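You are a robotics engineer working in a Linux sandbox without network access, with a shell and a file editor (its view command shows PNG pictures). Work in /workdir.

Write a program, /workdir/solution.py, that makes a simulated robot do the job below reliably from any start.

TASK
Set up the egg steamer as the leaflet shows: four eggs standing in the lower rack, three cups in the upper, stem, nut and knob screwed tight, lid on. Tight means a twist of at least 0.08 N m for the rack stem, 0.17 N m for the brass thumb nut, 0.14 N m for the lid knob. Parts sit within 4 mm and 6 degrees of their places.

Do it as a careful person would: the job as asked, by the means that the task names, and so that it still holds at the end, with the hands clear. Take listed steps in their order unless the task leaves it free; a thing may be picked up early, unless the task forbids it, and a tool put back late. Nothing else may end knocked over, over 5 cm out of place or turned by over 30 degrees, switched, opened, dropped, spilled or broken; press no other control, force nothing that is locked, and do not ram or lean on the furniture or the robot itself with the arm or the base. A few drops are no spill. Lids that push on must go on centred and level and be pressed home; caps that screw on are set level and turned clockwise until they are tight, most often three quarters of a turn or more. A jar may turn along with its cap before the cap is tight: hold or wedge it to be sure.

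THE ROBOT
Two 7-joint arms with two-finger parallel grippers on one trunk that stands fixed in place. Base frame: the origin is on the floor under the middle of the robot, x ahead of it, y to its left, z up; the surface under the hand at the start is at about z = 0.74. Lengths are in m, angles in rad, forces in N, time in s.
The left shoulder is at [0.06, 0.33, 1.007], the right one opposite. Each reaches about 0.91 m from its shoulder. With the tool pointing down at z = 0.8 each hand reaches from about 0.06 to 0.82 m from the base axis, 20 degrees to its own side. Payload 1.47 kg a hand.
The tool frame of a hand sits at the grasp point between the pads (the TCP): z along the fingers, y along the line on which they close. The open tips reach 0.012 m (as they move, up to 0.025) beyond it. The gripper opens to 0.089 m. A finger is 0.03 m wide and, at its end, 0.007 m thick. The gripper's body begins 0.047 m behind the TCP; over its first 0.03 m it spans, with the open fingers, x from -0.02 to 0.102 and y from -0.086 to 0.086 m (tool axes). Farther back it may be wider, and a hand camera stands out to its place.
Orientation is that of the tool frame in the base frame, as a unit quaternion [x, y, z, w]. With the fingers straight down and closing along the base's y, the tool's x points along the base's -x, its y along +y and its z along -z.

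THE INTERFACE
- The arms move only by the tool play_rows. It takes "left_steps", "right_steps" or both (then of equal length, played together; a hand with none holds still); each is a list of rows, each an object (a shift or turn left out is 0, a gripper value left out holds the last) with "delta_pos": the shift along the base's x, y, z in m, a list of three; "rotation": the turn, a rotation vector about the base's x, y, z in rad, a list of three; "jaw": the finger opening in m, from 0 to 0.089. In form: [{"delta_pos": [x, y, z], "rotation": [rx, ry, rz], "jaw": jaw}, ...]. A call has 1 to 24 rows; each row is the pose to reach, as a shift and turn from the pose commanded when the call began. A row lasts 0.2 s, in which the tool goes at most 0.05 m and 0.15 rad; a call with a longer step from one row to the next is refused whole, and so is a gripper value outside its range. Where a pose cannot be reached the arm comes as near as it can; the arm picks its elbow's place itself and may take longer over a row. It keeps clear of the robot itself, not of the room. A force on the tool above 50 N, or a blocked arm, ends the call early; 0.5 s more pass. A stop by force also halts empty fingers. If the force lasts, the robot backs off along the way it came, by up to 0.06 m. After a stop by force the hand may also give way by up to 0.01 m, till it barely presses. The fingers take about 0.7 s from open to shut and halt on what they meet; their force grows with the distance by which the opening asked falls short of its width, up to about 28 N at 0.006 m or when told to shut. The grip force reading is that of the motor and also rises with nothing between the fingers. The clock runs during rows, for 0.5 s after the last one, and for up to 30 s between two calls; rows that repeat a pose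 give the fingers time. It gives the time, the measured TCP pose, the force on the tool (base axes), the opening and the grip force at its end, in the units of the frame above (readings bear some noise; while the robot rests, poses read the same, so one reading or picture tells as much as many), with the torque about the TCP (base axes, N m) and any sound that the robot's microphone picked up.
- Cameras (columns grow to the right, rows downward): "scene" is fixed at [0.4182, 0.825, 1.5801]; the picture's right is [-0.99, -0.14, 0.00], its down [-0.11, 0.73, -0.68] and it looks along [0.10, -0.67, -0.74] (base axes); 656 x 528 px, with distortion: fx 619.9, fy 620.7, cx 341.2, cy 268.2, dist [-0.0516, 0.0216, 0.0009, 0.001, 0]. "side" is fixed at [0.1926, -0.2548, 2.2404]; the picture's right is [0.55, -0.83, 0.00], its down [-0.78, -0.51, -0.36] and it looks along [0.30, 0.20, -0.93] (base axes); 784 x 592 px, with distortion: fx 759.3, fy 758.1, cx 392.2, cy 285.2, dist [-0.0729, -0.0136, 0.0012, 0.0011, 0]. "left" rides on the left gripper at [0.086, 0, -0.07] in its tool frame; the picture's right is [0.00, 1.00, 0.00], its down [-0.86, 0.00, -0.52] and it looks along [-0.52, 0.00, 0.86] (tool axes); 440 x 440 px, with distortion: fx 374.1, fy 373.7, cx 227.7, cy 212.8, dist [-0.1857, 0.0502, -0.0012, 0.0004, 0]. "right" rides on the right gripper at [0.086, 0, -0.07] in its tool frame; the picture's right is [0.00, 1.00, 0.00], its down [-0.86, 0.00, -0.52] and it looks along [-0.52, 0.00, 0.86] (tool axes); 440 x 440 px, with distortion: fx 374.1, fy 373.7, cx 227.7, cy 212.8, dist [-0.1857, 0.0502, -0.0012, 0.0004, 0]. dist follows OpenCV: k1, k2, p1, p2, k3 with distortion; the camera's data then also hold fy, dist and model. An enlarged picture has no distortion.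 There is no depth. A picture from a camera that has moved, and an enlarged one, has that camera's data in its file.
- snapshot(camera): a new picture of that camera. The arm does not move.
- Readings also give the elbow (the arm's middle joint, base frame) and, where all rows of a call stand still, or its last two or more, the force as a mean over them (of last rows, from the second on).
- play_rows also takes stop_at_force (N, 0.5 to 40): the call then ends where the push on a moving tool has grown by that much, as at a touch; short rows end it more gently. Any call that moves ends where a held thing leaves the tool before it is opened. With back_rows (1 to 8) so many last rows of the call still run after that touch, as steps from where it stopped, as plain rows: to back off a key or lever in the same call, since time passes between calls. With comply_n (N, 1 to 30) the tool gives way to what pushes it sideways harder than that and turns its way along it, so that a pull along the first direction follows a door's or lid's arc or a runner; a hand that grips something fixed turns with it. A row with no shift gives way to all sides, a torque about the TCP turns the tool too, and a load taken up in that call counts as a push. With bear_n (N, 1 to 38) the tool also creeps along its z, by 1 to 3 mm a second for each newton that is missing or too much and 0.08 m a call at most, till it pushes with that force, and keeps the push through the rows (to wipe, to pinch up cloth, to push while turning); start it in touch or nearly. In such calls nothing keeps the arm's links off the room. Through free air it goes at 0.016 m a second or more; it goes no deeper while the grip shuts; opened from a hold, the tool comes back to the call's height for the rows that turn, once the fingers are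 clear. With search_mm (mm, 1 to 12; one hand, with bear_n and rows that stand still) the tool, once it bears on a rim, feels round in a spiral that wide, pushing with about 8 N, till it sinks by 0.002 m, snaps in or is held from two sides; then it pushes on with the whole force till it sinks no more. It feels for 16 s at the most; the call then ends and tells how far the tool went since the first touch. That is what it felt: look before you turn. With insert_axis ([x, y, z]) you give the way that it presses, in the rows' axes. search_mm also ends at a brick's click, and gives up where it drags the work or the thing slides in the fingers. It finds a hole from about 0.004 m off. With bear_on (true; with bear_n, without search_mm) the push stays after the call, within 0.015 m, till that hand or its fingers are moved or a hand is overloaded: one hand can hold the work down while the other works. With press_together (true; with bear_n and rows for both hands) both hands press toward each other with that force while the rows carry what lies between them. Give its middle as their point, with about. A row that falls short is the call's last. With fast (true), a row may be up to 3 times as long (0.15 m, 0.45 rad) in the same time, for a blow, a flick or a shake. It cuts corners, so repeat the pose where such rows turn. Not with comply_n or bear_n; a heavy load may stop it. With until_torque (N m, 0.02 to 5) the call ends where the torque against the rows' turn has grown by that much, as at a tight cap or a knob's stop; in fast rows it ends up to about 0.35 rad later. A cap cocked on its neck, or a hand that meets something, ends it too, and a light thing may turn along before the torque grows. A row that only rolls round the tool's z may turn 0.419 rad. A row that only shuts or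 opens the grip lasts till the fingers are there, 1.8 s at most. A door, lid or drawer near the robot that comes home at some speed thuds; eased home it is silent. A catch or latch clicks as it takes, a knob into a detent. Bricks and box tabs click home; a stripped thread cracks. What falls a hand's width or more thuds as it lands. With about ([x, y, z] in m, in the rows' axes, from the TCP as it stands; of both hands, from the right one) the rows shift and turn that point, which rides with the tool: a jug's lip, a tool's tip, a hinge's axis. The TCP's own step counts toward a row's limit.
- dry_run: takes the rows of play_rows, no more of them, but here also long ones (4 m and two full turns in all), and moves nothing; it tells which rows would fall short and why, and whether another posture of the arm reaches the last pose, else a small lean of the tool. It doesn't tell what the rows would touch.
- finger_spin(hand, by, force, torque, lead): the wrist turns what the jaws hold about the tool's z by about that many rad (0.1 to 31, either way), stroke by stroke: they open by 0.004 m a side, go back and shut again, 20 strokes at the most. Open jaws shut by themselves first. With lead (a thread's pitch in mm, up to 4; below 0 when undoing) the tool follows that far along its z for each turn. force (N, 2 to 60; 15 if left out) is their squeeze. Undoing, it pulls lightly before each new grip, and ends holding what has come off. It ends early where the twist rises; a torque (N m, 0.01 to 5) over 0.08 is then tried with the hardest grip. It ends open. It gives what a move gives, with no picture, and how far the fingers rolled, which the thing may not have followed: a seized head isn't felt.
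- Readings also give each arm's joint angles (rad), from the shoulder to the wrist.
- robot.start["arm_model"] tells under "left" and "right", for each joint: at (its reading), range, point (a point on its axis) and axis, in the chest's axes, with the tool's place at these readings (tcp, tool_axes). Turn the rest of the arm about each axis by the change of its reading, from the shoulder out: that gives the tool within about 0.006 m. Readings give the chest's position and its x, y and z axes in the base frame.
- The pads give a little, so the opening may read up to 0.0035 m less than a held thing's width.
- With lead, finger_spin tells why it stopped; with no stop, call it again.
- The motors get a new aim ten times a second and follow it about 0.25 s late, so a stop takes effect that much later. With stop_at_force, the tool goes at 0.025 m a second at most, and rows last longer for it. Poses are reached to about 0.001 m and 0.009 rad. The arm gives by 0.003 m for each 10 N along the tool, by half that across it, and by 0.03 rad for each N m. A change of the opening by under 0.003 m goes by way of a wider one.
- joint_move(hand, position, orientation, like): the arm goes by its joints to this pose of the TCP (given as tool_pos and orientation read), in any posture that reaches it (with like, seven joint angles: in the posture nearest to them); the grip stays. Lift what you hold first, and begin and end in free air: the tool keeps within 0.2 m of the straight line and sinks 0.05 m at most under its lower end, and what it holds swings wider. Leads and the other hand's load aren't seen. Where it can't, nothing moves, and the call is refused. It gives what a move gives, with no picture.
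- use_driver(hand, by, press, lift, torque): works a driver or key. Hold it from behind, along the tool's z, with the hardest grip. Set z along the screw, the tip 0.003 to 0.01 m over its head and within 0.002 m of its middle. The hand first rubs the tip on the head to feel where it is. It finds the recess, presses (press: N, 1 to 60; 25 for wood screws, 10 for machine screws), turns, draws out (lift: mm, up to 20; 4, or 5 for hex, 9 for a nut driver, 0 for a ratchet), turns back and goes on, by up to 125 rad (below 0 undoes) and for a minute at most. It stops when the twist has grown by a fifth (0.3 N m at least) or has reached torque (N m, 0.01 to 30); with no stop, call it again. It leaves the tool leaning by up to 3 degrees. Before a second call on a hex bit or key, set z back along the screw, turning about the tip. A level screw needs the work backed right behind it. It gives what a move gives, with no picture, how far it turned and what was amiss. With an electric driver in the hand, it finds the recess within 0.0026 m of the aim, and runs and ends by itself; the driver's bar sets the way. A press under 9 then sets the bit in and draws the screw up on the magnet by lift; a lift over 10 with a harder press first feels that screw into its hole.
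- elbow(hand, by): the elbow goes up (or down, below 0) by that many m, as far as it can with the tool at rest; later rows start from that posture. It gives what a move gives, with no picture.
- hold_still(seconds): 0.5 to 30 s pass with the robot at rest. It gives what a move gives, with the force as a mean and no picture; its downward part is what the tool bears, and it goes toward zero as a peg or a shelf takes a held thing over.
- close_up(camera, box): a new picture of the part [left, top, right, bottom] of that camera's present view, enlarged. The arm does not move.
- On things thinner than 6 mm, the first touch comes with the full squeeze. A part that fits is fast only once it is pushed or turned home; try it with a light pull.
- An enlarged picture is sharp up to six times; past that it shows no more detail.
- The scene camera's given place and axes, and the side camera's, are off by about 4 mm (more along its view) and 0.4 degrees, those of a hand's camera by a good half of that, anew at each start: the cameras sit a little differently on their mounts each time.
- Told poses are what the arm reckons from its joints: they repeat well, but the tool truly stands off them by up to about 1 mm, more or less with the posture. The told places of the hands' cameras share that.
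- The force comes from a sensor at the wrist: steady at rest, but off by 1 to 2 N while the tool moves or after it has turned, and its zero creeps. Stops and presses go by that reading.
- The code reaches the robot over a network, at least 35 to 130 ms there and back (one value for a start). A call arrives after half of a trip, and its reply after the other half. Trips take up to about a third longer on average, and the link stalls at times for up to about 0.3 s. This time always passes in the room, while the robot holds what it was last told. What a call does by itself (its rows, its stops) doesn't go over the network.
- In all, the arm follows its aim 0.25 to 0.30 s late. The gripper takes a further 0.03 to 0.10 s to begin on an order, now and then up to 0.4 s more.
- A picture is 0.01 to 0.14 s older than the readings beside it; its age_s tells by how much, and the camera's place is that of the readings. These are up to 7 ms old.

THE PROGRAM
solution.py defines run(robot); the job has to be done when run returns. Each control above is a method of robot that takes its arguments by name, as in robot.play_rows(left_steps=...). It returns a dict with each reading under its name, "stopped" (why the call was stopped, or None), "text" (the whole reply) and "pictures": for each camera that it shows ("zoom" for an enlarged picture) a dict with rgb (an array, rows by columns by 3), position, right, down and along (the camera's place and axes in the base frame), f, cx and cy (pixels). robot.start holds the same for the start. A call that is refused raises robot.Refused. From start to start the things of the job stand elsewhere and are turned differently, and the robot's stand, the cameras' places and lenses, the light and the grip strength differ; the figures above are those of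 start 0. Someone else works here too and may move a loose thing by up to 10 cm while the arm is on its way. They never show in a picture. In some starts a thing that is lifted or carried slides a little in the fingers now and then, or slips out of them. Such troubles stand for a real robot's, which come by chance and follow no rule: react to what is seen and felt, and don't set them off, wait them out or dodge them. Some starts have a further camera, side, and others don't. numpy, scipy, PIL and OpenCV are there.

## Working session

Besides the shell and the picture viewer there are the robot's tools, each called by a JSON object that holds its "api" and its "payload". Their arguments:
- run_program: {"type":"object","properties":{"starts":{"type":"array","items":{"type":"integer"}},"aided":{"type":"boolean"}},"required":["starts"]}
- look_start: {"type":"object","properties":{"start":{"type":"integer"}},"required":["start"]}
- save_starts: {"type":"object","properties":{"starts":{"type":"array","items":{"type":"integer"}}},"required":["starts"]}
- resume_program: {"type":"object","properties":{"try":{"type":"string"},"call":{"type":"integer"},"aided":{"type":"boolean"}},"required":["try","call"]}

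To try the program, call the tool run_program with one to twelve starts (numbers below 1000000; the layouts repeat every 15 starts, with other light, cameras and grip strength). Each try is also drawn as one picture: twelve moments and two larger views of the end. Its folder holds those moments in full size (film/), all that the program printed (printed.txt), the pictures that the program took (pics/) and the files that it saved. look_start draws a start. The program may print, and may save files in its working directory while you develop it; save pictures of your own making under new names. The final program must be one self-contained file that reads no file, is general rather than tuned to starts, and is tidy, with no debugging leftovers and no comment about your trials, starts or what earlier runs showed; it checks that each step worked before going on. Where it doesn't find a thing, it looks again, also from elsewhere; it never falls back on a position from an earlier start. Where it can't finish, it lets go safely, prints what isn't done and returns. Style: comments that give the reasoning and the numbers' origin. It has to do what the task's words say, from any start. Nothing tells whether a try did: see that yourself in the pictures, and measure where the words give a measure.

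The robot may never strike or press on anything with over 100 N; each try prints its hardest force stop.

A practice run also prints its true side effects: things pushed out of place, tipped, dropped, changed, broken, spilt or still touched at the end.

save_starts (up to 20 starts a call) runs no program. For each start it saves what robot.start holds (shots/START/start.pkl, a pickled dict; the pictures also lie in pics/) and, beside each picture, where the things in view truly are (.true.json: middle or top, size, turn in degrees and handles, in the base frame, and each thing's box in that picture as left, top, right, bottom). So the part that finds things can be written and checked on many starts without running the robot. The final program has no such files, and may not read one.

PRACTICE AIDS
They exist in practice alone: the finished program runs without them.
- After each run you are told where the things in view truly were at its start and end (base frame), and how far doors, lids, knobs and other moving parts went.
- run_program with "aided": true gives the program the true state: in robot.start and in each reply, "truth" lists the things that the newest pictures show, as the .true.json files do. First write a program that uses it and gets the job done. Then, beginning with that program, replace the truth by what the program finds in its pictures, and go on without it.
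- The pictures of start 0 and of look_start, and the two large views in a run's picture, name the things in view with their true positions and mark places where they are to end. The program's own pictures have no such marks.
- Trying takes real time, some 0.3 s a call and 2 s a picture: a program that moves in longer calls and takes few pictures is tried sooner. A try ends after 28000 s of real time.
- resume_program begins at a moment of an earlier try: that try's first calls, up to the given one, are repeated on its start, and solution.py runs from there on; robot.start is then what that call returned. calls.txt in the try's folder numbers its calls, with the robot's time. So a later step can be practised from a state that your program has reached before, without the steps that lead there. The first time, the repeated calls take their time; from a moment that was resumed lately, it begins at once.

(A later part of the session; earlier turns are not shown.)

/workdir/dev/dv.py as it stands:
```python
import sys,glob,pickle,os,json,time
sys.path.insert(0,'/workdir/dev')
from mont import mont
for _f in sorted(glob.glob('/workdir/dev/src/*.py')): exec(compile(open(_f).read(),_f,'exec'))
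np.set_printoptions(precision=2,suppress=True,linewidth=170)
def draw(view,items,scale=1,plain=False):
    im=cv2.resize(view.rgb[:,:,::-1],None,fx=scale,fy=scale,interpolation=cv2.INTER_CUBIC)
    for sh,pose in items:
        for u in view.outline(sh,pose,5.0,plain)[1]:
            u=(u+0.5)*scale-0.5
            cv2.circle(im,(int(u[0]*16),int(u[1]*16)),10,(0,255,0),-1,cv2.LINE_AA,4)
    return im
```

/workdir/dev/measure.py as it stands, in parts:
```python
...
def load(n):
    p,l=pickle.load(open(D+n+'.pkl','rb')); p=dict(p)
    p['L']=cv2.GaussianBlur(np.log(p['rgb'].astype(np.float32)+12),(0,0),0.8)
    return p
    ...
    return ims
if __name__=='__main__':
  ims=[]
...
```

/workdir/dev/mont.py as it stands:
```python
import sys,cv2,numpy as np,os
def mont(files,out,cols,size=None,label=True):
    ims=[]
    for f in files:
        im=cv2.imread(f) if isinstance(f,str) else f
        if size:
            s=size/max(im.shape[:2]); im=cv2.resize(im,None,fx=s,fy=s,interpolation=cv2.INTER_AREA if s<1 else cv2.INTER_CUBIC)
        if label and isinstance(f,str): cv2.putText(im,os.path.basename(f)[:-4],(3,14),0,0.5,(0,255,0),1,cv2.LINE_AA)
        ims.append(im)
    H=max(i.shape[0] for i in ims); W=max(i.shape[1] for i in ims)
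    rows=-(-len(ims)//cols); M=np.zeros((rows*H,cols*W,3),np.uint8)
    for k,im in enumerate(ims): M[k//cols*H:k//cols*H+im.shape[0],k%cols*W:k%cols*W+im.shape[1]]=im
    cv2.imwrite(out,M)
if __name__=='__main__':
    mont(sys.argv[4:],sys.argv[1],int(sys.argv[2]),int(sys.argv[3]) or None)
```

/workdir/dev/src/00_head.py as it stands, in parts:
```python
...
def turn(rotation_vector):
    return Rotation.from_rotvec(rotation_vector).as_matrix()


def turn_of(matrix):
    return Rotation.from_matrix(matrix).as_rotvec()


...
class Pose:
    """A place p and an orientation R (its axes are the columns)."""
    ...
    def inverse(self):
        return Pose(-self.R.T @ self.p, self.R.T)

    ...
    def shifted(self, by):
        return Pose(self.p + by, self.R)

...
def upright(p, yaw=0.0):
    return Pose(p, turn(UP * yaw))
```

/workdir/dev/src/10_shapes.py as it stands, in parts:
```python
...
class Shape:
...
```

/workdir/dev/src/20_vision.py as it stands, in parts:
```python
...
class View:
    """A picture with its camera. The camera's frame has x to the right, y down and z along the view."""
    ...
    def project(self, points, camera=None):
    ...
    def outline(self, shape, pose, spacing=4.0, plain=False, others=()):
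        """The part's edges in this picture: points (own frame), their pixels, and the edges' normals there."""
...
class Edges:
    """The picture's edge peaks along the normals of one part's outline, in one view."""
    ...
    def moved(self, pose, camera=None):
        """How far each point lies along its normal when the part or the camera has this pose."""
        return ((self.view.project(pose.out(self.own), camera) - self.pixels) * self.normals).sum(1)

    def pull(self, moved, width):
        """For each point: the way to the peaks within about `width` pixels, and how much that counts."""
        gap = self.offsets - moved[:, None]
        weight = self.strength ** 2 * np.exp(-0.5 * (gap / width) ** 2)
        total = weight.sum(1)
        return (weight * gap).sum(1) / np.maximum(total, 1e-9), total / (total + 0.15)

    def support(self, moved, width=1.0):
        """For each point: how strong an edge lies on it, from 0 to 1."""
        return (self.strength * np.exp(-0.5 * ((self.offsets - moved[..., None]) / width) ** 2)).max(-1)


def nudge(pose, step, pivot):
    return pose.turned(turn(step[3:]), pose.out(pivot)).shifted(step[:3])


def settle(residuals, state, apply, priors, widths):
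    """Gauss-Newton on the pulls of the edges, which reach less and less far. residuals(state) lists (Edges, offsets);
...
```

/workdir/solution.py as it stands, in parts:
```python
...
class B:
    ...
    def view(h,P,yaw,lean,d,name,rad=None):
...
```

View /tmp/a.png

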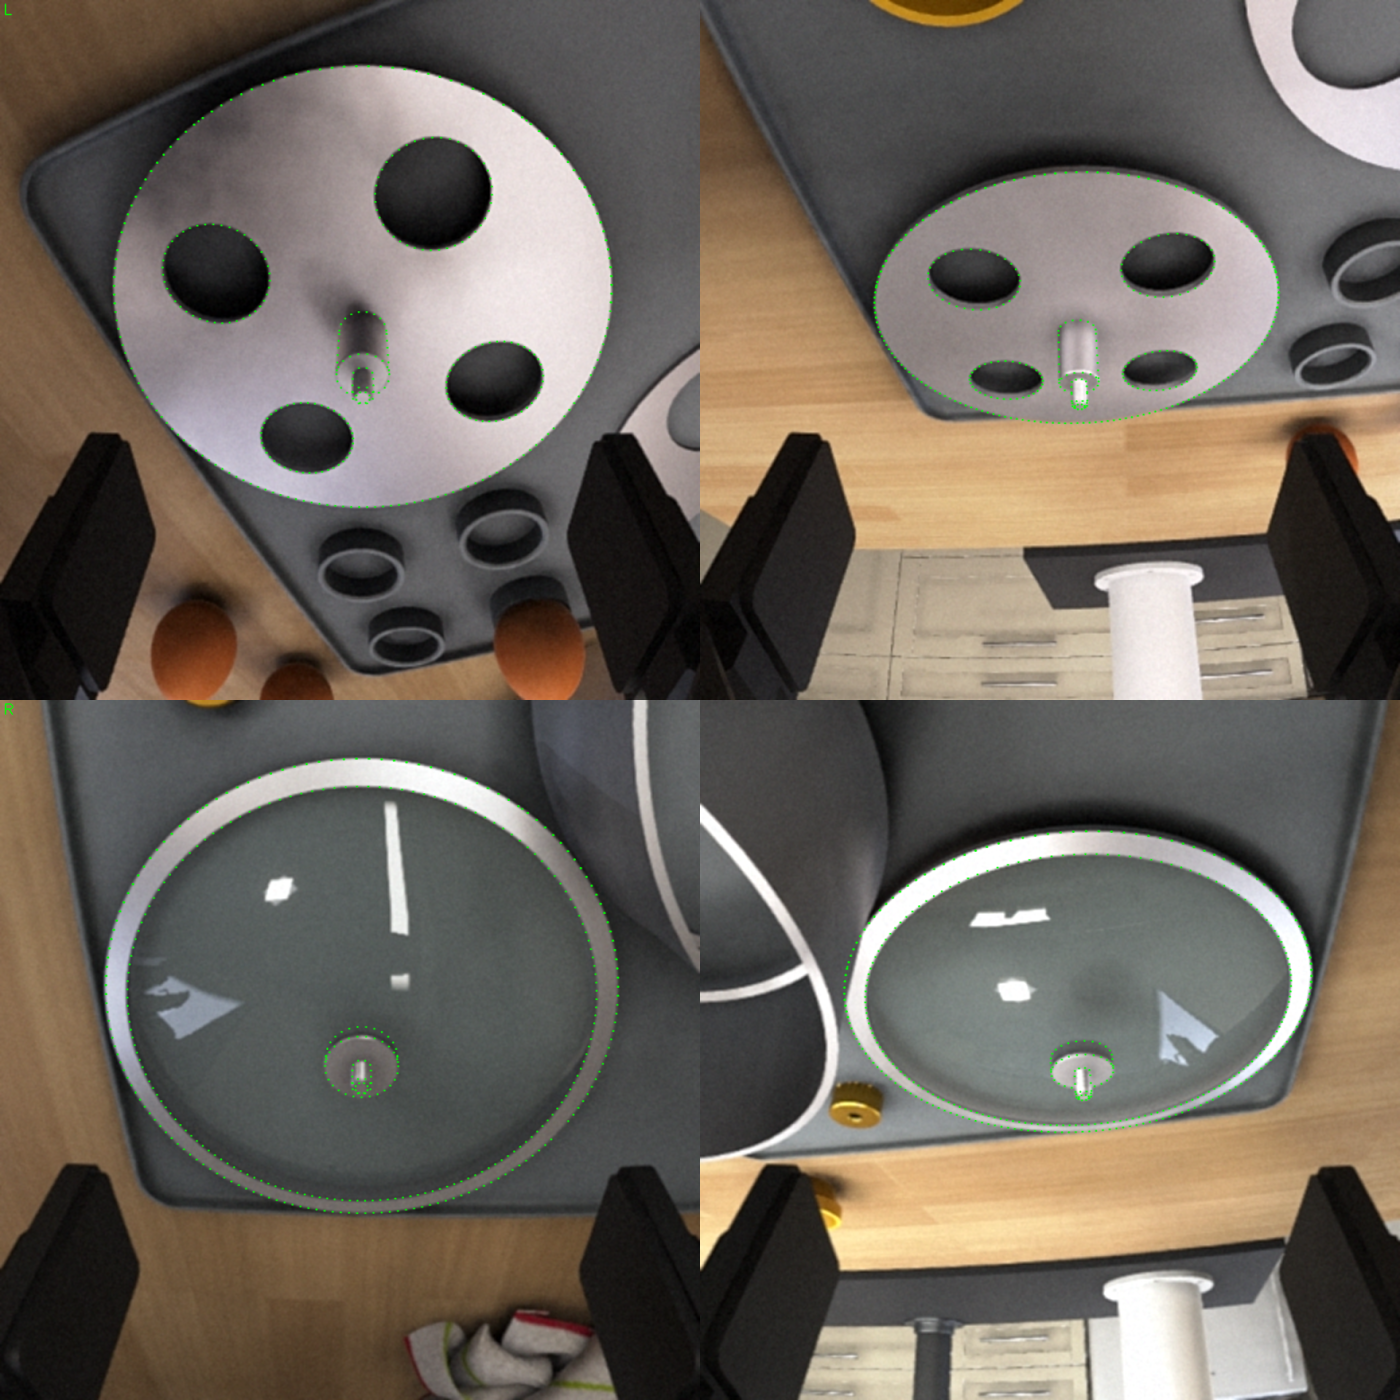

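```bash
cd /workdir; cat > dev/cal1.py <<'E'
exec(open('/workdir/dev/dv.py').read())
def tip(w):
    y=0.035465-(0.089-w)/2
    return 0.012+np.sqrt(0.055**2-y*y)-0.042039
mount=Pose(np.array([0.34,-0.19,-1.0])*1e-3,turn(np.array([-0.18,-0.02,-0.02])*DEG))
ims=[]
for n in ('fing89_0','fing30_0','fing0_1'):
    p,l=pickle.load(open(f'/workdir/runs/004_start0/{n}.pkl','rb')); v=View(p,mount)
    T=Pose(l['left_tool_pos'],Rotation.from_quat(l['left_orientation']).as_matrix()); w=l['left_gripper_width']
    print((T.inverse()@v.told).p*1e3,(T.inverse()@v.told).R.round(4).tolist())
    im=cv2.resize(np.clip(v.rgb[:,:,::-1]*1.6,0,255).astype(np.uint8),None,fx=1.5,fy=1.5,interpolation=cv2.INTER_CUBIC)
    def box(x0,x1,y0,y1,z0,z1,col):
        C=np.array(list(itertools.product((x0,x1),(y0,y1),(z0,z1))))*1e-3*[1,-1,1]+[0,-w/2,tip(w)]
        u=(v.project(T.out(C))+.5)*1.5-.5
        for i in range(8):
            for j in (1,2,4):
                if not i&j: cv2.line(im,tuple((u[i]*16).astype(int)),tuple((u[i+j]*16).astype(int)),col,1,cv2.LINE_AA,4)
    box(-15,15,0,2,-39,-1,(0,255,0)); box(-16,16,2,7,-40,0,(0,0,255)); box(-8,8,7,16,-50,-12,(255,0,0))
    ims.append(im)
mont(ims,'/tmp/a.png',3)
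E
python3 dev/cal1.py
```

```text
[ 84.66   0.23 -69.47] [[-0.0008, -0.8569, -0.5155], [1.0, -0.0007, -0.0003], [-0.0001, -0.5155, 0.8569]]
[ 84.66   0.23 -69.47] [[-0.0008, -0.8569, -0.5155], [1.0, -0.0007, -0.0003], [-0.0001, -0.5155, 0.8569]]
[ 84.66   0.23 -69.47] [[-0.0008, -0.8569, -0.5155], [1.0, -0.0007, -0.0003], [-0.0001, -0.5155, 0.8569]]
```

View /tmp/a.png

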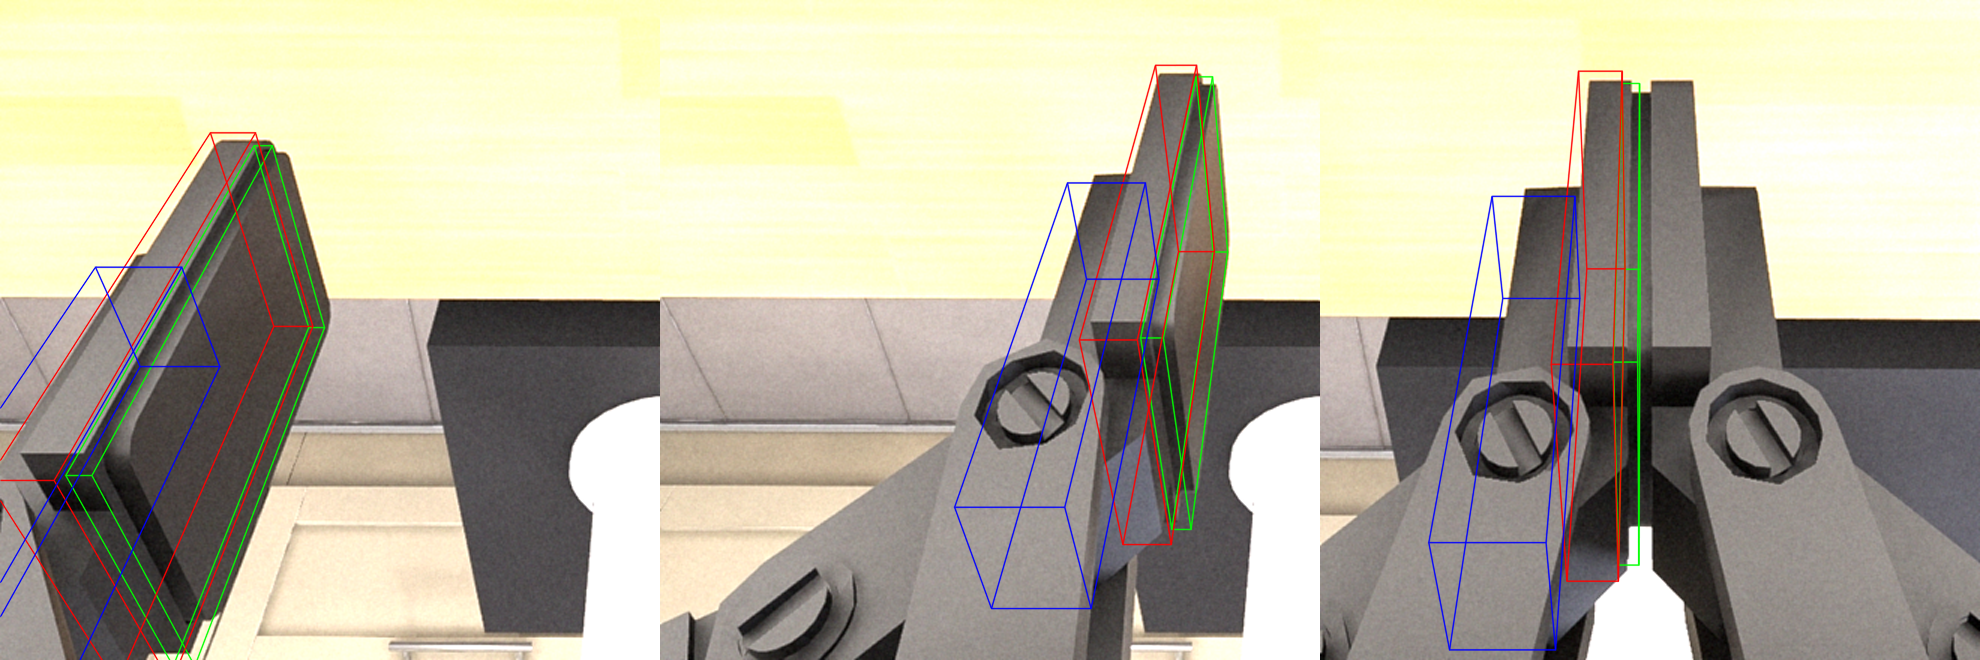

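```bash
cd /workdir; cat > dev/cal2.py <<'E'
exec(open('/workdir/dev/dv.py').read())
s,c=0.5175,0.8557
NOM=Pose([0.086,0,-0.07],np.array([[0,1,0],[-c,0,-s],[-s,0,c]]).T)
for run in ('007_start0','007_start15'):
  for pre,h in (('L','left'),('R','right')):
    A=[]
    for f in sorted(glob.glob(f'/workdir/runs/{run}/{pre}*.pkl')):
        p,l=pickle.load(open(f,'rb')); v=View(p)
        T=Pose(l[h+'_tool_pos'],Rotation.from_quat(l[h+'_orientation']).as_matrix())
        Rt=v.told.R@NOM.R.T
        A.append(np.r_[Rt.T@(v.told.p-T.p)*1e3,turn_of(T.R.T@Rt)/DEG])
    A=np.array(A); print(run,h,A.mean(0),A.std(0)); 
    if run=='007_start0' and h=='left': print(A[:12].T)
A=[]
for i in range(15):
    l=pickle.load(open(f'/workdir/shots/{i}/start.pkl','rb'))
    for h in ('left','right'):
        p=l['pictures'][h]; v=View(p); T=Pose(l[h+'_tool_pos'],Rotation.from_quat(l[h+'_orientation']).as_matrix()); Rt=v.told.R@NOM.R.T
        A.append(np.r_[Rt.T@(v.told.p-T.p)*1e3,turn_of(T.R.T@Rt)/DEG,p['f'],p['cx'],p['cy'],p['dist'][0],p['rgb'].shape[0]])
print(np.array(A)[::3]); print(np.mean(A,0),np.std(A,0))
E
python3 dev/cal2.py
```

```text
007_start0 left [ 85.3   -0.08 -69.69  -0.01   0.1    0.02] [0.6  0.73 0.41 0.07 0.08 0.04]
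[[ 84.56  84.79  84.79  84.99  86.43  85.98  85.    85.76  85.97  86.51  85.55  85.57]
 [  0.02  -0.05   0.3   -0.96  -0.68  -0.63  -0.99   0.99   0.09   1.1    0.96   0.83]
 [-70.25 -69.47 -70.08 -69.6  -69.83 -69.82 -69.48 -69.54 -69.42 -68.83 -69.68 -69.11]
 [  0.05  -0.04  -0.06  -0.06  -0.08  -0.06  -0.11   0.05   0.04  -0.1    0.09  -0.02]
 [  0.2    0.15   0.15   0.14  -0.06   0.11   0.06   0.14   0.03   0.01   0.02   0.2 ]
 [ -0.05   0.04   0.02   0.02   0.05  -0.01  -0.01   0.01   0.1    0.     0.1    0.02]]
007_start0 right [ 85.97  -0.42 -69.71  -0.02   0.08  -0.02] [0.54 0.6  0.45 0.07 0.08 0.04]
007_start15 left [ 85.47   0.42 -69.75  -0.02   0.02   0.01] [0.63 0.7  0.26 0.06 0.06 0.06]
007_start15 right [ 85.35  -0.38 -70.05   0.01   0.01  -0.  ] [0.43 0.43 0.4  0.06 0.06 0.04]
[[ 86.61  -0.22 -69.89  -0.03  -0.11  -0.01 374.1  227.7  212.8   -0.19 440.  ]
 [ 86.04  -0.44 -70.08  -0.08  -0.05   0.07 374.1  227.7  212.8   -0.19 440.  ]
 [ 85.61   0.68 -69.69   0.14   0.01   0.06 374.1  227.7  212.8   -0.19 440.  ]
 [ 86.21   0.76 -69.89  -0.03  -0.11  -0.   374.1  227.7  212.8   -0.19 440.  ]
 [ 85.33  -0.78 -69.68  -0.06  -0.05   0.1  374.1  227.7  212.8   -0.19 440.  ]
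 [ 84.83  -0.27 -69.77  -0.04   0.02   0.02 374.1  227.7  212.8   -0.19 440.  ]
 [ 86.02   0.32 -70.    -0.1   -0.07   0.07 374.1  227.7  212.8   -0.19 440.  ]
 [ 85.55   0.51 -69.84   0.09   0.04  -0.01 374.1  227.7  212.8   -0.19 440.  ]
 [ 84.77   0.02 -69.64  -0.08   0.09   0.05 374.1  227.7  212.8   -0.19 440.  ]
 [ 86.12   0.5  -69.87   0.1    0.02   0.01 374.1  227.7  212.8   -0.19 440.  ]]
[ 85.71  -0.03 -69.89  -0.01  -0.02   0.02 374.1  227.7  212.8   -0.19 440.  ] [0.55 0.55 0.17 0.07 0.06 0.06 0.   0.   0.   0.   0.  ]
```

```bash
cd /workdir; cat > dev/cal3.py <<'E'
exec(open('/workdir/dev/dv.py').read())
s,c=0.5175,0.8557
NOM=Pose([0.0857,0,-0.0699],Rotation.from_matrix(np.array([[0,1,0],[-c,0,-s],[-s,0,c]]).T).as_matrix())
ER=Shape('egg rack',[(0,13),(83,13),(83,16),(7.75,16),(7.75,41),(3,41),(3,51),(2,52),(0,52)],holes=(4,51,17,16,45),skip=(1,))
LID=Shape('lid',[(0,0),(84,0),(84,7),(93,7),(93,10),(85,10),(84.9,9.5),(60,18),(30,24),(12,25.5),(12,31.5),(3,31.5),(3,42),(2,43),(0,43)],skip=(1,2,3,6))
for run in ('007_start0','007_start15'):
 for pre,h,n,sh,P in (('L','left',12,ER,[0.576,0.378,0.744]),('R','right',8,LID,[0.583,-0.312,0.744])):
  for mode in 'abc':
    views=[]
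    for k in range(n):
        p,l=pickle.load(open(f'/workdir/runs/{run}/{pre}{k:02d}.pkl','rb')); v=View(p); views.append(v)
        T=Pose(l[h+'_tool_pos'],Rotation.from_quat(l[h+'_orientation']).as_matrix())
        if mode=='b': v.told=T@NOM
        if mode=='c': v.told=Pose(T.p,v.told.R@NOM.R.T)@NOM
        v.blocked[265:,:100]=1; v.blocked[265:,350:]=1
    pose=Pose(P); mount=Pose([0,0,0])
    for reach,widths in ((10,[6,5,4,4,3,3]),(6,[3,2,2,1.5]),(3,[1.5,1,1]),(3,[1,.8,.7])):
        for v in views: v.camera=v.told@mount
        E=[Edges(v,sh,pose,reach) for v in views]
        res=lambda s:[(e,e.moved(s[0],e.view.told@s[1])) for e in E]
        app=lambda s,d:(nudge(s[0],d[:6],np.zeros(3)),s[1]@Pose(d[6:9],turn(d[9:])))
        (pose,mount),_,cov=settle(res,(pose,mount),app,np.array([.01,.01,.01,.01,.01,.05*(pre=='L')]+[.004]*3+[.01]*3),widths)
    out=[]
    for v in views:
        v.camera=v.told@mount; e=Edges(v,sh,pose,4)
        p,t,c_=settle(lambda s:[(e,e.moved(s))],pose,lambda s,d:nudge(s,d,np.zeros(3)),np.array([.01,.01,.01,0,0,0]),[2,1.5,1,.7,.7])
        out.append(t[:3]*1e3)
    print(run,pre,mode,'pose',(pose.p-P)*1e3,'mount(tool axes)',NOM.R@mount.p*1e3,turn_of(mount.R)/DEG,'rms',np.std(out,0))
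E
python3 dev/cal3.py
```

```text
007_start0 L a pose [-1.07 -0.86 -2.47] mount(tool axes) [ 1.28  0.33 -1.82] [-0.16 -0.02 -0.04] rms [0.1  0.1  0.26]
007_start0 L b pose [-0.25 -0.7  -0.83] mount(tool axes) [ 0.86  0.93 -3.58] [ 0.02 -0.13  0.1 ] rms [0.35 0.26 0.28]
007_start0 L c pose [-0.05 -0.67 -0.94] mount(tool axes) [ 1.24  0.88 -3.09] [-0.15 -0.13  0.1 ] rms [0.26 0.23 0.28]
007_start0 R a pose [ 1.14  0.89 -0.34] mount(tool axes) [1.03 0.83 5.08] [-0.14 -0.1  -0.14] rms [0.17 0.18 0.43]
007_start0 R b pose [ 0.27  0.19 -0.65] mount(tool axes) [1.33 1.14 5.68] [-0.16 -0.13 -0.17] rms [0.29 0.3  0.57]
007_start0 R c pose [ 0.48  0.19 -0.87] mount(tool axes) [1.38 0.99 5.93] [-0.21 -0.12 -0.21] rms [0.19 0.24 0.59]
007_start15 L a pose [ 0.44 -1.22 -0.18] mount(tool axes) [-0.07 -0.9  -0.73] [ 0.03 -0.04 -0.08] rms [0.18 0.2  0.36]
007_start15 L b pose [ 0.88 -0.25  0.07] mount(tool axes) [-0.38 -0.9  -0.87] [ 0.13 -0.03 -0.04] rms [0.19 0.24 0.33]
007_start15 L c pose [ 0.8  -0.27  0.63] mount(tool axes) [-0.09 -0.75 -1.18] [ 0.02 -0.08  0.  ] rms [0.16 0.17 0.3 ]
007_start15 R a pose [-0.86  1.22 -1.06] mount(tool axes) [ 0.41 -0.51 -0.44] [ 0.05 -0.18  0.31] rms [0.32 0.24 0.62]
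007_start15 R b pose [-0.48  0.59 -1.27] mount(tool axes) [ 0.33 -0.77 -0.31] [ 0.06 -0.12  0.18] rms [0.22 0.32 0.56]
007_start15 R c pose [-0.51  0.59 -1.28] mount(tool axes) [ 0.32 -0.5  -0.3 ] [ 0.06 -0.16  0.24] rms [0.34 0.29 0.56]
```

```bash
cd /workdir
cat > dev/cal4.py <<'E'
exec(open('/workdir/dev/dv.py').read())
s,c=0.5175,0.8557
NOM=Pose([0.0857,0,-0.0699],Rotation.from_matrix(np.array([[0,1,0],[-c,0,-s],[-s,0,c]]).T).as_matrix())
def tip(w):
    y=0.035465-(0.089-w)/2
    return 0.012+np.sqrt(0.055**2-y*y)-0.042039
class Pads:
    height=0
    def __init__(s,w,b=1.0,c=15.0):
        s.P=[];s.T=[]
        for y in (-w/2,w/2):
            for x in np.linspace(-10,10,14): s.P.append([x*MM,y,tip(w)-b*MM]); s.T.append([1,0,0])
            for z in np.linspace(6,28,14): s.P.append([-c*MM,y,tip(w)-z*MM]); s.T.append([0,0,1])
    def edges(s,*a): return np.array(s.P),np.array(s.T,float)
def load(p,l,h):
    v=View(p); v.tool=Pose(l[h+'_tool_pos'],v.told.R@NOM.R.T); v.told=v.camera=v.tool@NOM; v.w=l[h+'_gripper_width']; return v
def fingers(views,R0):
    mount=Pose([0,0,0],R0); 
    best=-1
    E=[]
    for v in views: v.camera=v.told@mount; E.append(Edges(v,Pads(v.w),v.tool,30))
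    # coarse search
    G=np.array(list(itertools.product(np.arange(-6,6.1,.75),np.arange(-5,5.1,.4),np.arange(-9,9.1,.75))))*MM@NOM.R
    sc=0
    for e in E[:3]:
        J=np.stack([e.moved(e.view.tool,e.view.told@Pose(1e-4*np.eye(3)[k],R0)) for k in range(3)],1)/1e-4
        tab=e.support(np.arange(-30,30.1,.5)[:,None]*np.ones(e.count),1.5)
        idx=np.clip(((G@J.T+30)*2).round().astype(int),0,120); sc=sc+tab[idx,np.arange(e.count)].mean(1)
    mount=Pose(G[sc.argmax()],R0)
    for reach,ws in ((5,[2,2,1.5]),(3,[1,1,.8])):
        for v in views: v.camera=v.told@mount
        E=[Edges(v,Pads(v.w),v.tool,reach) for v in views]
        mount,_,cov=settle(lambda m:[(e,e.moved(e.view.tool,e.view.told@m)) for e in E],mount,lambda m,d:m@Pose(d),np.array([.005]*3),ws)
    return NOM.R@mount.p*1e3,np.mean([e.support(e.moved(e.view.tool,e.view.told@mount)).mean() for e in E])
if __name__=='__main__':
  for run,pre,h,rot,ba in (('007_start0','L','left',[-.15,-.13,.1],[1.24,.88,-3.09]),('007_start0','R','right',[-.21,-.12,-.21],[1.38,.99,5.93]),('007_start15','L','left',[.02,-.08,0],[-.09,-.75,-1.18]),('007_start15','R','right',[.06,-.16,.24],[.32,-.5,-.3])):
    views=[load(*pickle.load(open(f'/workdir/runs/{run}/{pre}{k:02d}.pkl','rb')),h) for k in range(8)]
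    print(run,pre,fingers(views,turn(np.array(rot)*DEG)),'BA',ba, 'single',fingers(views[1:2],turn(np.array(rot)*DEG)))
  A=[]
  for i in range(15):
    l=pickle.load(open(f'/workdir/shots/{i}/start.pkl','rb'))
    for h in ('left','right'):
        m,sc=fingers([load(l['pictures'][h],l,h)],np.eye(3)); A.append(np.r_[m,sc])
  A=np.array(A); print(A.T); print(A.mean(0),A.std(0))
E
python3 dev/cal4.py
```

```text
007_start0 L (array([ 0.63,  0.77, -2.76]), np.float64(0.9113283856200334)) BA [1.24, 0.88, -3.09] single (array([ 0.57,  0.77, -2.74]), np.float64(0.9423826936624612))
007_start0 R (array([-0.46,  0.9 ,  7.54]), np.float64(0.9220450245331915)) BA [1.38, 0.99, 5.93] single (array([-0.46,  0.91,  7.52]), np.float64(0.9442366482737622))
007_start15 L (array([-0.73, -0.82, -0.44]), np.float64(0.9189856525808561)) BA [-0.09, -0.75, -1.18] single (array([-0.81, -0.81, -0.41]), np.float64(0.93803647417932))
007_start15 R (array([-1.27, -0.44,  1.88]), np.float64(0.906454637151864)) BA [0.32, -0.5, -0.3] single (array([-1.33, -0.42,  1.93]), np.float64(0.9544752601215521))
[[ 0.6  -0.72  0.3   2.14 -0.8  -3.   -3.51 -1.7  -0.91  1.2   0.73 -0.17  0.75  0.27 -1.46  3.36 -2.24  0.19  2.88 -0.64 -4.19  1.12  1.27 -1.16  1.18  1.04  2.81
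  -2.6  -1.19 -0.83]
 [ 0.45  0.83 -0.29  1.55  2.84  1.75 -2.94 -1.51 -0.69 -0.06  1.43  2.14 -0.29 -1.85 -1.19  1.78 -0.07 -0.17  1.26  1.86  0.45  0.54 -2.4   1.24 -1.28 -1.05 -0.43
  -1.14  0.63  1.24]
 [-3.01  7.29 -0.85 -3.98 -1.56  3.33  3.86 -0.32  1.75 -4.13  0.01 -0.7   3.5   1.48  1.12 -5.05 -0.91 -3.37 -4.55 -1.79  4.88 -2.27 -2.97 -3.66  3.31 -1.03 -4.92
   4.22  1.62 -1.4 ]
 [ 0.78  0.82  0.9   0.93  0.69  0.72  0.92  0.78  0.86  0.75  0.79  0.76  0.92  0.92  0.96  0.81  0.74  0.77  0.94  0.86  0.82  0.79  0.86  0.75  0.94  0.94  0.79
   0.64  0.89  0.82]]
[-0.18  0.15 -0.34  0.83] [1.84 1.4  3.22 0.08]
```

```bash
cd /workdir; cat > dev/cal5.py <<'E'
exec(open('/workdir/dev/cal4.py').read().split("if __name__")[0])
from scipy.optimize import least_squares
MT={('0','left'):([.6,.77,-2.75],[-.15,-.13,.1]),('0','right'):([-.46,.9,7.53],[-.21,-.12,-.21]),('15','left'):([-.77,-.82,-.43],[.02,-.08,0]),('15','right'):([-1.3,-.43,1.9],[.06,-.16,.24])}
def get(run,n,h):
    v=load(*pickle.load(open(f'/workdir/runs/{run}/{n}.pkl','rb')),h); t,r=MT[(run.split('start')[1],h)]
    v.camera=v.told@Pose(NOM.R.T@np.array(t)*MM,turn(np.array(r)*DEG))
    if v.dist.any(): v.blocked[265:,:100]=1; v.blocked[265:,350:]=1
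    return v
def dims(name,make,par,P,views,yaw=0,fixed=()):
    keys=list(par); x=np.array([par[k] for k in keys],float); poses=[upright(P,yaw) for v in views]
    mk=lambda x:make(**dict(zip(keys,x)))
    for it,(reach,ws) in enumerate(((14,[8,6,4,3]),(8,[4,3,2]),(6,[2,2,1.5]),(5,[2,1.5,1]),(4,[1.5,1]),(4,[1,1]),(4,[1,1]))):
        sh=mk(x); E=[Edges(v,sh,p,reach) for v,p in zip(views,poses)]
        # each view may shift across its line of sight; depth stays tied to the true place
        for i,e in enumerate(E):
            poses[i],_,_=settle(lambda s:[(e,e.moved(s))],poses[i],lambda s,d:s.shifted(e.view.camera.R@d),np.array([.003,.003,0]),ws)
        if it==0: continue
        E=[Edges(v,sh,p,reach) for v,p in zip(views,poses)]
        rows=[];rhs=[]
        for i,e in enumerate(E):
            gap,w=e.pull(np.zeros(e.count),ws[0]); J=np.zeros((e.count,len(x)+2*len(E)))
            for k in range(len(x)):
                y=x.copy(); y[k]+=0.02; px=e.view.outline(mk(y),poses[i],4.0)[1]
                j=np.linalg.norm(e.pixels[:,None]-px[None],axis=2).argmin(1); dd=((px[j]-e.pixels)*e.normals).sum(1)/0.02
                J[:,k]=np.where(abs(dd)<15,dd,0)
            for k in range(2): J[:,len(x)+2*i+k]=e.moved(poses[i].shifted(e.view.camera.R[:,k]*1e-3))
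            rows.append(J*np.sqrt(w)[:,None]); rhs.append(gap*np.sqrt(w))
        J=np.vstack(rows); d=np.linalg.solve(J.T@J+np.eye(J.shape[1])*2,J.T@np.concatenate(rhs)); x+=d[:len(x)]
        for i,e in enumerate(E): poses[i]=poses[i].shifted(e.view.camera.R[:,:2]@d[len(x)+2*i:][:2]*1e-3)
    sh=mk(x)
    print(name,{k:round(float(v),2) for k,v in zip(keys,x)},'\n    support',np.array([Edges(v,sh,p,2).support(np.zeros(Edges(v,sh,p,2).count)).mean() for v,p in zip(views,poses)]),'mean shift',np.mean([(p.p-P)*1e3 for p in poses],0))
    return [draw(v,[(sh,p)]) for v,p in zip(views,poses)]
A,B,C='007_start0','007_start15','003_start0'
def vs(h,*names): return [get(r,n,h) for n in names for r in ((C,) if n[0].islower() else (A,B))]
if __name__=='__main__':
  ims=[]
  ims+=dims('erack',lambda R,z1,rp,zp,zs,Rh,rh:Shape('',[(0,z1-3),(R,z1-3),(R,z1),(rp,z1),(rp,zp),(3,zp),(3,zs-1),(2,zs),(0,zs)],holes=(4,Rh,rh,z1,45),skip=(1,)),dict(R=83,z1=16,rp=7.75,zp=41,zs=52,Rh=51,rh=17),[0.576,0.378,0.744],vs('left','erack_low_1','erack_low_0','erack_top_1','L02','L03','L11','L00'))[:1]
  ims+=dims('crack',lambda R,z1,rb,zb,rc,ri,Rh,rh:Shape('',[(ri,0),(R,0),(R,z1),(rb,z1),(rb,zb),(rc,zb),(ri,zb-rc+ri)],holes=(3,Rh,rh,z1,0),skip=(1,0)),dict(R=83,z1=3,rb=9,zb=16,rc=4.6,ri=3.5,Rh=49,rh=24),[0.724,0.242,0.744],vs('left','crack_low_1','crack_low_0','Lc0','Lc1','Lc2','Lc3'))[:2]
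  ims+=dims('cup',lambda r0,r1,ro,ri,z1,z2,rf,zf:Shape('',[(0,0),(r0,0),(r1,z1),(ro,z1),(ro,z2),(ri,z2),(rf,zf),(0,zf)]),dict(r0=18,r1=23,ro=26.5,ri=24,z1=16,z2=25,rf=17.5,zf=2.5),[0.741,0.395,0.744],vs('left','cup_low_0','Lu0','Lu1'))[:2]
  def egg(R,H,k,m):
    t=np.linspace(0,np.pi,25); return Shape('',np.c_[R*np.sin(t)*(1+k*np.cos(t)+m*np.cos(2*t)+m),H/2*(1-np.cos(t))].round(6))
  ims+=dims('egg',egg,dict(R=21.8,H=56,k=0.08,m=0),[0.428,0.235,0.74],vs('left','Le0','Le1','Le2'))[:1]
  ims+=dims('nut',lambda R,H,rc,ri:Shape('',[(rc,0),(R,0),(R,H),(rc,H),(ri,H-rc+ri),(ri,1)],skip=(0,5)),dict(R=13,H=13,rc=4.2,ri=3.3),[0.538,-0.193,0.744],vs('right','nut_low_0','Rn0'))[:1]
  ims+=dims('knob',lambda r,R,z1,H:Shape('',[(0,0),(r,0),(r,z1),(R,z1),(R,H-3),(R-.4,H-1.5),(R-1.5,H-.4),(R-3,H),(0,H)]),dict(r=11,R=18,z1=15,H=26),[0.888,-0.384,0.74],vs('right','knob_low_0','Rk0'))[:2]
  ims+=dims('stem',lambda r,z1,H:Shape('',[(0,0),(r,0),(r,z1),(3,z1),(3,H-1),(2,H),(0,H)]),dict(r=7.5,z1=52,H=78),[0.775,-0.355,0.744],vs('right','stem_low_0','Rm0'))[:1]
  ims+=dims('lid',lambda R,z1,Ri,rb,zb0,zb,zs:Shape('',[(0,0),(84,0),(84,z1-3),(R,z1-3),(R,z1),(Ri,z1),(Ri-.1,z1-.5),(60,z1+8),(30,zb0-1.5),(rb,zb0),(rb,zb),(3,zb),(3,zs-1),(2,zs),(0,zs)],skip=(1,2,3,6)),dict(R=92.5,z1=10,Ri=85,rb=12,zb0=25.5,zb=31.5,zs=43),[0.583,-0.312,0.744],vs('right','lid_low_1','lid_low_0','R00','R02','R03','R07'))[:2]
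  ims+=dims('ring',lambda R,Ri,H,z1,rs,z2:Shape('',[(rs,0),(86.5,0),(86.5,z1),(R,z1),(R,H),(Ri,H),(Ri,z2),(rs,z2)],skip=(0,1,2)),dict(R=90,Ri=87.5,H=78,z1=7,rs=83.5,z2=10),[0.718,-0.187,0.744],vs('right','ring_low_0','Rr0','Rs0','Rs1'))[:2]
  ims+=dims('pot',lambda R,Ri,H,rf,zf:Shape('',[(0,0),(R-2,0),(R,2),(R,H),(Ri,H),(Ri,zf+3),(rf,zf),(0,zf)],skip=(2,)),dict(R=90.5,Ri=88,H=52,rf=84,zf=5),[0.65,0.03,0.74],vs('right','pot_low_0','Rp0','Rp1')+vs('left','Lp0'))[:2]
  mont(ims,'/tmp/a.png',4)
E
time python3 dev/cal5.py
```

```text
erack {'R': 83.13, 'z1': 14.54, 'rp': 7.91, 'zp': 39.44, 'zs': 50.35, 'Rh': 50.98, 'rh': 17.27} 
    support [0.6  0.88 0.69 0.72 0.73 0.84 0.84 0.76 0.84 0.88 0.9 ] mean shift [-0.13 -0.57  0.69]
crack {'R': 83.04, 'z1': 2.7, 'rb': 9.0, 'zb': 15.56, 'rc': 4.55, 'ri': 3.55, 'Rh': 48.97, 'rh': 24.15} 
    support [0.68 0.89 0.91 0.9  0.9  0.91 0.8  0.77 0.78 0.62] mean shift [-0.13 -0.88  0.53]
cup {'r0': 19.22, 'r1': 24.34, 'ro': 27.14, 'ri': 24.53, 'z1': 14.51, 'z2': 23.51, 'rf': 18.06, 'zf': 2.48} 
    support [0.82 0.94 0.59 0.7  0.77] mean shift [ 0.1  -1.49  1.12]
egg {'R': 21.72, 'H': 53.39, 'k': 0.09, 'm': 0.14} 
    support [0.28 0.26 0.29 0.28 0.43 0.46] mean shift [-0.15 -0.47  1.08]
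nut {'R': 12.99, 'H': 12.46, 'rc': 3.95, 'ri': 3.35} 
    support [0.52 0.84 0.8 ] mean shift [-0.06  0.54  0.35]
knob {'r': 10.73, 'R': 17.91, 'z1': 15.83, 'H': 26.04} 
    support [0.7  0.68 0.15] mean shift [-0.36  1.27  0.37]
stem {'r': 7.34, 'z1': 51.33, 'H': 76.49} 
    support [0.51 0.54 0.57] mean shift [0.04 0.73 0.54]
lid {'R': 91.93, 'z1': 8.97, 'Ri': 84.2, 'rb': 11.71, 'zb0': 23.99, 'zb': 30.47, 'zs': 41.42} 
    support [0.59 0.76 0.93 0.94 0.9  0.88 0.82 0.85 0.81 0.77] mean shift [-0.07  0.31  0.45]
ring {'R': 90.47, 'Ri': 88.14, 'H': 76.45, 'z1': 4.37, 'rs': 84.56, 'z2': 7.47} 
    support [0.63 0.88 0.89 0.76 0.81 0.81 0.87] mean shift [-0.04  0.89  0.29]
pot {'R': 91.22, 'Ri': 91.01, 'H': 46.12, 'rf': 86.73, 'zf': -2.02} 
    support [0.57 0.73 0.68 0.67 0.74 0.73 0.73] mean shift [-1.43  1.13  1.01]
real	0m26.906s
user	0m25.211s
sys	0m1.737s
```

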